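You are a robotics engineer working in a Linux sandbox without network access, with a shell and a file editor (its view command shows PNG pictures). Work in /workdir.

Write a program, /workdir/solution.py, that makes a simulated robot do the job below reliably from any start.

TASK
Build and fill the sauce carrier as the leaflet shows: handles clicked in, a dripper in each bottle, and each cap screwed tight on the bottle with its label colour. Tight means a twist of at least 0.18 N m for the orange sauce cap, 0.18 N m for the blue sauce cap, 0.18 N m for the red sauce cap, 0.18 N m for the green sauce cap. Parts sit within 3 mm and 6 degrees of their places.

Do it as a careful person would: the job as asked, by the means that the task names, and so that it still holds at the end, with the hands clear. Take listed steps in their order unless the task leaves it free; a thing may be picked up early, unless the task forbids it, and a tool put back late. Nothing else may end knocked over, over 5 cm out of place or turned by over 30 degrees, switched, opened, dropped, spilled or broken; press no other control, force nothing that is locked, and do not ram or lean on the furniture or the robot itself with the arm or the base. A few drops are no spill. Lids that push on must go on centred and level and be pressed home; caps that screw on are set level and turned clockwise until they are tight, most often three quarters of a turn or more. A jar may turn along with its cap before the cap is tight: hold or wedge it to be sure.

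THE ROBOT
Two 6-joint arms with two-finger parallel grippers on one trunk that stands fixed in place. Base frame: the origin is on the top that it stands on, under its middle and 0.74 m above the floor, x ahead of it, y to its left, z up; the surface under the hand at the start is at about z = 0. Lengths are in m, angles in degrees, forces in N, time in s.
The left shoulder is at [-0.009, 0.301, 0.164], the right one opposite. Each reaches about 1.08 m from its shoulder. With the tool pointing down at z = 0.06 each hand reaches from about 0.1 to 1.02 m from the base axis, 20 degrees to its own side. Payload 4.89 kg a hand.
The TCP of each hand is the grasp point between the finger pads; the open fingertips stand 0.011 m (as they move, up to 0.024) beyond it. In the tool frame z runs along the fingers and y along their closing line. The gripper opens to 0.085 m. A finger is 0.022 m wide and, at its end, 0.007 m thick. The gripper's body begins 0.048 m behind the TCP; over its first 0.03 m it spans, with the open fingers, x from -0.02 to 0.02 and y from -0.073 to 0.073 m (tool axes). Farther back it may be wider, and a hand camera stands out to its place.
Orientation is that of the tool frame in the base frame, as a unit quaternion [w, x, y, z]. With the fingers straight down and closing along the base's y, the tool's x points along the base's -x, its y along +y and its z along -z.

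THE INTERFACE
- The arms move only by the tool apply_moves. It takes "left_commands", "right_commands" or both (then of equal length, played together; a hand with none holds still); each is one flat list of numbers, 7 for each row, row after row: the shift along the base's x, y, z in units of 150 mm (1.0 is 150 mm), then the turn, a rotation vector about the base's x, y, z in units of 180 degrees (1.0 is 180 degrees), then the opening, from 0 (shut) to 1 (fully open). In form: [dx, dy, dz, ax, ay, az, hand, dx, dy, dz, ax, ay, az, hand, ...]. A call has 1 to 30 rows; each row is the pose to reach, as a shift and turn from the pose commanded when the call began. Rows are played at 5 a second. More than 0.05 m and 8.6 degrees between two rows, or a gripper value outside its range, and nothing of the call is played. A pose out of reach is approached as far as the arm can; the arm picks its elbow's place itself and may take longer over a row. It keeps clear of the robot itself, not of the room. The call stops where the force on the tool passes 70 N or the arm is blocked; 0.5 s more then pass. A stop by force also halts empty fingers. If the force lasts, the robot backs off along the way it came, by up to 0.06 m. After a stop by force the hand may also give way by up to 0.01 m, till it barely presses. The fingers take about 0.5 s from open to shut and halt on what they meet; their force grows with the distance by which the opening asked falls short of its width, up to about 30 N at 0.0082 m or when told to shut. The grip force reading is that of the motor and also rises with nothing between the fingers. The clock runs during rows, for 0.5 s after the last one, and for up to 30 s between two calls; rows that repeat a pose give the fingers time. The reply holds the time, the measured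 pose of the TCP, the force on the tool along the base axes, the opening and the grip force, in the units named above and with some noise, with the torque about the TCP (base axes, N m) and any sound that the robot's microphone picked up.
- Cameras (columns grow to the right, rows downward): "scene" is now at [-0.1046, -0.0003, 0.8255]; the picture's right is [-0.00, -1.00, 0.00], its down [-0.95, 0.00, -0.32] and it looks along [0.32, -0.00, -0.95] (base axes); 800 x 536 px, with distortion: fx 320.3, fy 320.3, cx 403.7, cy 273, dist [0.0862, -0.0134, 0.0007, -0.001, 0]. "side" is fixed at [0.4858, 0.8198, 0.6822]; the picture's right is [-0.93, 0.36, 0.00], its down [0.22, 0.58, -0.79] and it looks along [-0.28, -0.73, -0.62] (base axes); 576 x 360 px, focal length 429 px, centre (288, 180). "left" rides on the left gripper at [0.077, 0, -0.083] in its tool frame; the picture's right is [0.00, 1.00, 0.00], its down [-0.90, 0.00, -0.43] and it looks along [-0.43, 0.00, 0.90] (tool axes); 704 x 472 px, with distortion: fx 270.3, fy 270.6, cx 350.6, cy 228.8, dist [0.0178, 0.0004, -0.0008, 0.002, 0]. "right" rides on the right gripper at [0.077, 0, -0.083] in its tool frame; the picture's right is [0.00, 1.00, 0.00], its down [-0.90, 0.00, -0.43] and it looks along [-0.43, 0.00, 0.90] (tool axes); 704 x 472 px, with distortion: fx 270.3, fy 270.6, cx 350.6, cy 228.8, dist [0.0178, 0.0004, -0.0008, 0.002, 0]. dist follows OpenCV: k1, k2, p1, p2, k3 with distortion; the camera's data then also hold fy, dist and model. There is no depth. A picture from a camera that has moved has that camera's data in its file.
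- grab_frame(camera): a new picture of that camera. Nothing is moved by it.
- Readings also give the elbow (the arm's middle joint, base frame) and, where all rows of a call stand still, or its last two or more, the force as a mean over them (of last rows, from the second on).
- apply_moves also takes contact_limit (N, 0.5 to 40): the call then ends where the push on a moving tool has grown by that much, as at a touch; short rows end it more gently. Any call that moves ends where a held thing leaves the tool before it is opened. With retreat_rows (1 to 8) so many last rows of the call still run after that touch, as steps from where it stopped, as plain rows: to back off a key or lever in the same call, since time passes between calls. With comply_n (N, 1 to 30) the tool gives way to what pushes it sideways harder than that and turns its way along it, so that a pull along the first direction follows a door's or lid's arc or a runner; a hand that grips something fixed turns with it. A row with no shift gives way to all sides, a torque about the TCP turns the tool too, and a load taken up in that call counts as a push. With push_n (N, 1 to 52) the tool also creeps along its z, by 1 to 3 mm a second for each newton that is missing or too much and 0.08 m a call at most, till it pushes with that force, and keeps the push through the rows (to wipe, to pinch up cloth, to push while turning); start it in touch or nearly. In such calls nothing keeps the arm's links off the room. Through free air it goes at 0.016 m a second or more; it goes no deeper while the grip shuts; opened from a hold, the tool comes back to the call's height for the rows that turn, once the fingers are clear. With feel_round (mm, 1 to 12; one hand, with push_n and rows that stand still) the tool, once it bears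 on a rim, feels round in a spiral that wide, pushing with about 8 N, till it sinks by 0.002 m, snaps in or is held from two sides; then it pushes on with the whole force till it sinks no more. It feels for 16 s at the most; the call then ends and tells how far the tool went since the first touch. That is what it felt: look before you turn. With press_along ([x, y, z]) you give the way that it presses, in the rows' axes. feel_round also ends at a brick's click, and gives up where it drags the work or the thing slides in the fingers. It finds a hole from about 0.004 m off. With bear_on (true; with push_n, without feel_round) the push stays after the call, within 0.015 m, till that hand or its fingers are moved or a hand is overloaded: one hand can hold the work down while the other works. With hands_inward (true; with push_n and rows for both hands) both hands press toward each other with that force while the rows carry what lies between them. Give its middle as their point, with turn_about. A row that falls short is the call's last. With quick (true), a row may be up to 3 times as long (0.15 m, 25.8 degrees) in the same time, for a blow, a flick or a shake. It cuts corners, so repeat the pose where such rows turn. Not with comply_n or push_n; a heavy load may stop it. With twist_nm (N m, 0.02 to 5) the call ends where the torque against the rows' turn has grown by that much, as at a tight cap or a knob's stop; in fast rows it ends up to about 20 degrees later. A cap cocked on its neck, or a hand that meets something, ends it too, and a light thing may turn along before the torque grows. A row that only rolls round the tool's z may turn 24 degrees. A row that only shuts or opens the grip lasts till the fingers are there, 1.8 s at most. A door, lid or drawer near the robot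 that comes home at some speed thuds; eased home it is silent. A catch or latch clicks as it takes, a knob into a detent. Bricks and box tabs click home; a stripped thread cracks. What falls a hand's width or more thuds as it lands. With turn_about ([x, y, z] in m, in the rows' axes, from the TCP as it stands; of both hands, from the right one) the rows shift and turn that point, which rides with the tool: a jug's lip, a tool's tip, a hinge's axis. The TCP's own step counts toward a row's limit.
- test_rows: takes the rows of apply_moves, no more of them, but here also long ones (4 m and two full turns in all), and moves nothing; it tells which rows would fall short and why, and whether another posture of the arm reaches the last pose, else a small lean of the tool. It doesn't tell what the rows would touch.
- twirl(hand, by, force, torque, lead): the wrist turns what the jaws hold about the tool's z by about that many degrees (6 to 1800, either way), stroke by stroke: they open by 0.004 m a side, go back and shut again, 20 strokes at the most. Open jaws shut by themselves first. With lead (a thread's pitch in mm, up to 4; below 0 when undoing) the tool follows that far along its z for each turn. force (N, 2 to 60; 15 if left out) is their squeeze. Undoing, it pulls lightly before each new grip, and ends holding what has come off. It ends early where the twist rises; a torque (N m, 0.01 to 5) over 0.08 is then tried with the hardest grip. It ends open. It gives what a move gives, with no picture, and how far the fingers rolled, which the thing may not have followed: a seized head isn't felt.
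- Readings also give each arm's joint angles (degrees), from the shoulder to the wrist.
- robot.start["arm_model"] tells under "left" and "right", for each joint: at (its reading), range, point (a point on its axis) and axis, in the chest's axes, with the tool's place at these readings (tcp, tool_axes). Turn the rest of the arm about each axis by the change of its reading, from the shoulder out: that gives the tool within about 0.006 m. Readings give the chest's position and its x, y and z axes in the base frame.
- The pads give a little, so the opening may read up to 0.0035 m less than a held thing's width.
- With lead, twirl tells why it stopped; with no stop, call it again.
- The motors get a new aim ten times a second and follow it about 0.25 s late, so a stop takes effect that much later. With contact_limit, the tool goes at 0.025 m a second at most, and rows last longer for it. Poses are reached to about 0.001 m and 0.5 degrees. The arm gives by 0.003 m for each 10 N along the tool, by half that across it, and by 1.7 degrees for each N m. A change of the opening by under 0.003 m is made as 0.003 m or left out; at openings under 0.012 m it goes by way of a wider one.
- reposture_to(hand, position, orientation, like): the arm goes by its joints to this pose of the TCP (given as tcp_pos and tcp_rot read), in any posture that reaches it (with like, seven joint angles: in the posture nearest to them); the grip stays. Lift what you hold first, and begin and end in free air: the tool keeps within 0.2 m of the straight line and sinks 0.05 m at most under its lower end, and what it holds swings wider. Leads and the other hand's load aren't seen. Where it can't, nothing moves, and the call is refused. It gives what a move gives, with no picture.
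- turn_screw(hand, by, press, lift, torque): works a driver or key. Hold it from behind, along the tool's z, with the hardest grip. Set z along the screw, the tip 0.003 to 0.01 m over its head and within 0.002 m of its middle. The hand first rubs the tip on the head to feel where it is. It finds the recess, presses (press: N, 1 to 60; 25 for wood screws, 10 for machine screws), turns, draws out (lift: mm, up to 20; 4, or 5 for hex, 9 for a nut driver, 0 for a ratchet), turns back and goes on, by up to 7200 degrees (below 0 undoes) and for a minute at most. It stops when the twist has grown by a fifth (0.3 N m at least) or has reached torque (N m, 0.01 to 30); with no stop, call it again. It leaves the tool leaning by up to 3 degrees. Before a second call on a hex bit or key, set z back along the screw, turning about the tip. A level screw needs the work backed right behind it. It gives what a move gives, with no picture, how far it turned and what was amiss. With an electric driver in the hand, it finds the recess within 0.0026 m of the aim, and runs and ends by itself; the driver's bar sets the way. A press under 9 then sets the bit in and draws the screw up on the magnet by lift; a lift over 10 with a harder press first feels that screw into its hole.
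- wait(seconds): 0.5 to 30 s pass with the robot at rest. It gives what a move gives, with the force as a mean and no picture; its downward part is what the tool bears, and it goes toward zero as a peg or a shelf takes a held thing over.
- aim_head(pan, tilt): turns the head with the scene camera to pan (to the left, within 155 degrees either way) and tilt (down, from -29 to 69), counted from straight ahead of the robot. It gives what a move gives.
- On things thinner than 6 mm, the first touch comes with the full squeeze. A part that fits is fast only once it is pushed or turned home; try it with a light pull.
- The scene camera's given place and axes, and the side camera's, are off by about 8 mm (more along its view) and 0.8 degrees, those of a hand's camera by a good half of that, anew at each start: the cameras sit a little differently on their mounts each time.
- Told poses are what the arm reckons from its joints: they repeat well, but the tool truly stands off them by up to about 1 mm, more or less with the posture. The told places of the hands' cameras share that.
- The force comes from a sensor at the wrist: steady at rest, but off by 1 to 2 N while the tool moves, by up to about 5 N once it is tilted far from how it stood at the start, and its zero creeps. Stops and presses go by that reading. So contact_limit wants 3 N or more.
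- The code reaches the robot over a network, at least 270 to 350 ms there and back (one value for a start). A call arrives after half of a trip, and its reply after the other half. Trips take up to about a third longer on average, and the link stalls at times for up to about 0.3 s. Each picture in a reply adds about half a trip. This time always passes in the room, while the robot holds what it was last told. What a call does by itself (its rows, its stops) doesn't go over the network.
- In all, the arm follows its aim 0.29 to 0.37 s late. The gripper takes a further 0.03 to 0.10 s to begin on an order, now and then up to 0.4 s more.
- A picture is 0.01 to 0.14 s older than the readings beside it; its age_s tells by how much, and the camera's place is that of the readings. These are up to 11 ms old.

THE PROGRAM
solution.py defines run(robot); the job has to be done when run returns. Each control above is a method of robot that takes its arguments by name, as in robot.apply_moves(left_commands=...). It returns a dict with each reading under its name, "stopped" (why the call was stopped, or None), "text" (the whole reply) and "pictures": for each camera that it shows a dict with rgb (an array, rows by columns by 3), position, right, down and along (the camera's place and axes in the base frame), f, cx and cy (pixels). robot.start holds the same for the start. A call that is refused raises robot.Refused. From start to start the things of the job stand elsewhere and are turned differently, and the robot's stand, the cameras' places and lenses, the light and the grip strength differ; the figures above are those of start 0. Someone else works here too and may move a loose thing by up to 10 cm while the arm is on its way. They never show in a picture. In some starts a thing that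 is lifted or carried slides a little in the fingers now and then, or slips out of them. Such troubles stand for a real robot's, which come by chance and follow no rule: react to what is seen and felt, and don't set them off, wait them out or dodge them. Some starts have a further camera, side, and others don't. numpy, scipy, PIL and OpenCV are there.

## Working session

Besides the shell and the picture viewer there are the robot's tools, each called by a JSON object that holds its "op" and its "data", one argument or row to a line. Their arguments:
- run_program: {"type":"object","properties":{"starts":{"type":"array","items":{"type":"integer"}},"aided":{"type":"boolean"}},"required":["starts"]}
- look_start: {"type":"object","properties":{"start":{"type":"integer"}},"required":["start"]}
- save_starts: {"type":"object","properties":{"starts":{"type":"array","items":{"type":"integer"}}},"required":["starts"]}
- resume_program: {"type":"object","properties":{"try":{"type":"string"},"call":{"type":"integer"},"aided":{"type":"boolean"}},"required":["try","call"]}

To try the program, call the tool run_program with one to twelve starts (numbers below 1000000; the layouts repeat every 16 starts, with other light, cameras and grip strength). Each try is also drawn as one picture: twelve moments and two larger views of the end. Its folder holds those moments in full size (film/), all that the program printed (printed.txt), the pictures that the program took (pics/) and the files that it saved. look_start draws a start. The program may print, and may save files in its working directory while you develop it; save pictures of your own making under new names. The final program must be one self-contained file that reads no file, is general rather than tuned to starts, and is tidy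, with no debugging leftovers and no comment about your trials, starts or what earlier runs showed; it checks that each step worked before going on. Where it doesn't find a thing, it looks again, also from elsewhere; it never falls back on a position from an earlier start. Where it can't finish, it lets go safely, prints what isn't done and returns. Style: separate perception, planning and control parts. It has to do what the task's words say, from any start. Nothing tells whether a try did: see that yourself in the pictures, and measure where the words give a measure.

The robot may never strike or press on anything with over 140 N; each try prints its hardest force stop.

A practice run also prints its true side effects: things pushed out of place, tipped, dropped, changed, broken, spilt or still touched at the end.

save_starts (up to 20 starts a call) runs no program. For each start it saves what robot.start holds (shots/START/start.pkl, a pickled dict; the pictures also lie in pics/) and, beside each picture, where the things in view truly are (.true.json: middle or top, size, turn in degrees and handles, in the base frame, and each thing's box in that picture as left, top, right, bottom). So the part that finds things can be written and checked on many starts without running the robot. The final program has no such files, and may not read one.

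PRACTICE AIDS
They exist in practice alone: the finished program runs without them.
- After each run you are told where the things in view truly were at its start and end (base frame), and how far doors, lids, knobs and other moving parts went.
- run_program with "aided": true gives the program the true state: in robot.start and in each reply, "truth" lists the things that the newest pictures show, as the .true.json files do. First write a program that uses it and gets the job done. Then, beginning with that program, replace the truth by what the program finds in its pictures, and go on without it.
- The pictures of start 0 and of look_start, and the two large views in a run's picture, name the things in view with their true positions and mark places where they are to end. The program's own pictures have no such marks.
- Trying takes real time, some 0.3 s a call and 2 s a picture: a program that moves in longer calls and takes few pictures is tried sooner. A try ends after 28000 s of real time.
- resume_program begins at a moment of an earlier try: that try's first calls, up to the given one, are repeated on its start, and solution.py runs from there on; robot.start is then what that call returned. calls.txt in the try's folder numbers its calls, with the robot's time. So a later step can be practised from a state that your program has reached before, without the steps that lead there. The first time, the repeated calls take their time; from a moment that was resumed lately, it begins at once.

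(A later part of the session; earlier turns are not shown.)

View /workdir/runs/047_start149/film.png

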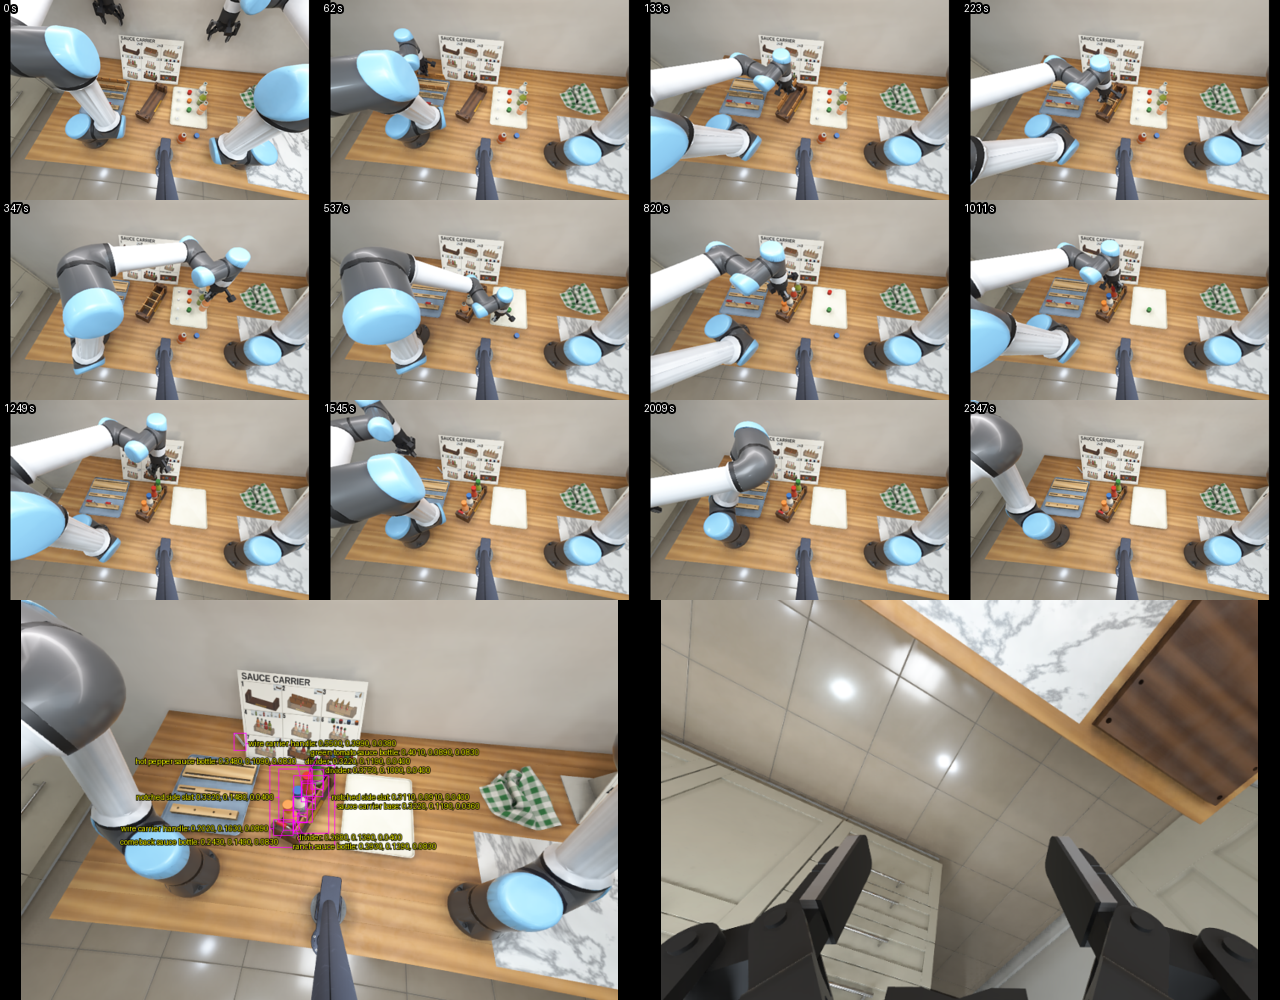

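```bash
cd /workdir; ls runs/047_start149/film; ls runs/047_start149/pics | wc -l; ls runs/047_start149/pics | tail -5; tail -5 runs/047_start149/calls.txt | cut -c1-200
```

```text
00_0s.png
01_62s.png
02_133s.png
03_223s.png
04_347s.png
05_537s.png
06_820s.png
07_1011s.png
08_1249s.png
09_1545s.png
10_2009s.png
11_2347s.png
484
995_left.png
997_left.json
997_left.png
999_left.json
999_left.png
966 2332.7 s grab_frame
967 2338.2 s apply_moves
968 2344.0 s apply_moves
969 2345.5 s apply_moves
970 2347.0 s apply_moves
```

View /workdir/runs/047_start155/film.png

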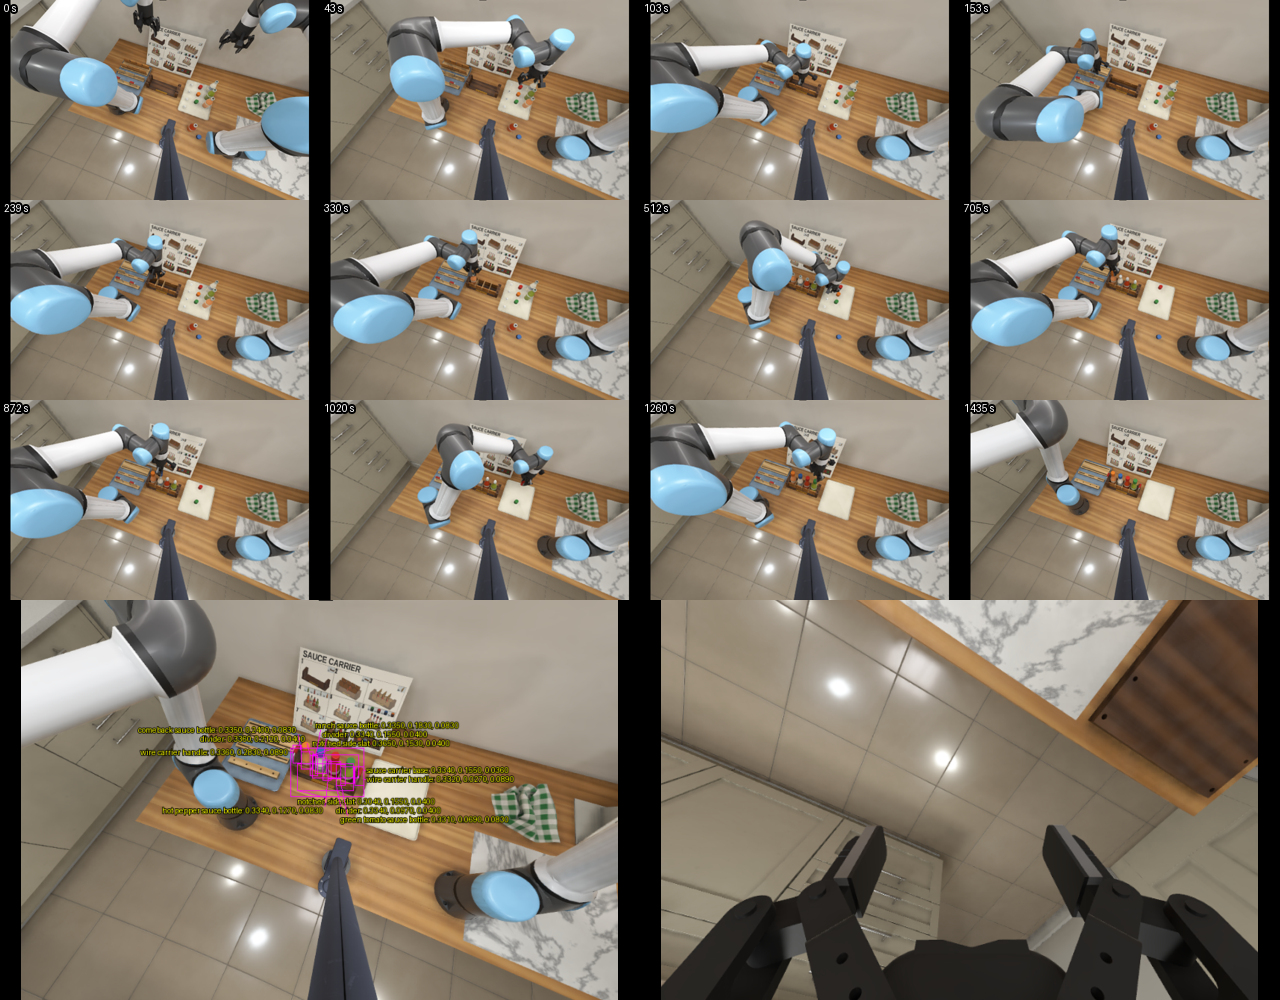

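```bash
cd /workdir; awk '$2>1180 && $2<1330' runs/047_start149/calls.txt | cut -c1-160 | head -90
```

```text
550 1185.0 s apply_moves
551 1187.0 s apply_moves
552 1189.9 s apply_moves
553 1192.8 s apply_moves
554 1194.4 s apply_moves
555 1196.2 s apply_moves
556 1199.0 s apply_moves
557 1201.6 s apply_moves
558 1204.4 s apply_moves
559 1207.1 s apply_moves
560 1209.9 s apply_moves
561 1211.9 s apply_moves
562 1213.9 s apply_moves
563 1217.8 s apply_moves
564 1218.3 s grab_frame
565 1223.2 s apply_moves
566 1227.0 s apply_moves
567 1227.3 s grab_frame
568 1229.7 s apply_moves
569 1232.7 s apply_moves
570 1233.8 s apply_moves
571 1235.4 s apply_moves
572 1236.8 s apply_moves
573 1237.9 s apply_moves
574 1239.1 s apply_moves
575 1241.1 s apply_moves
576 1242.7 s apply_moves
577 1244.7 s apply_moves
578 1248.7 s apply_moves
579 1252.4 s apply_moves
580 1252.9 s grab_frame
581 1257.9 s apply_moves
582 1261.6 s apply_moves
583 1262.0 s grab_frame
584 1266.8 s apply_moves
585 1267.2 s grab_frame
586 1269.3 s apply_moves
587 1272.3 s apply_moves
588 1273.5 s apply_moves
589 1274.8 s apply_moves
590 1276.0 s apply_moves
591 1277.2 s apply_moves
592 1279.4 s apply_moves
593 1281.4 s apply_moves
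594 1281.8 s grab_frame
595 1286.3 s apply_moves
596 1290.3 s apply_moves
597 1292.1 s apply_moves
598 1292.4 s grab_frame
599 1295.1 s apply_moves
600 1296.8 s apply_moves
601 1298.0 s apply_moves
602 1299.2 s apply_moves
603 1300.3 s apply_moves
604 1301.5 s apply_moves
605 1305.2 s apply_moves
606 1306.8 s apply_moves
607 1308.7 s apply_moves
608 1310.5 s apply_moves
609 1310.9 s grab_frame
610 1313.2 s apply_moves
611 1316.0 s apply_moves
612 1317.2 s apply_moves
613 1318.3 s apply_moves
614 1319.6 s apply_moves
615 1320.7 s apply_moves
616 1323.4 s apply_moves
617 1325.9 s apply_moves
618 1327.9 s apply_moves
619 1329.8 s apply_moves
```

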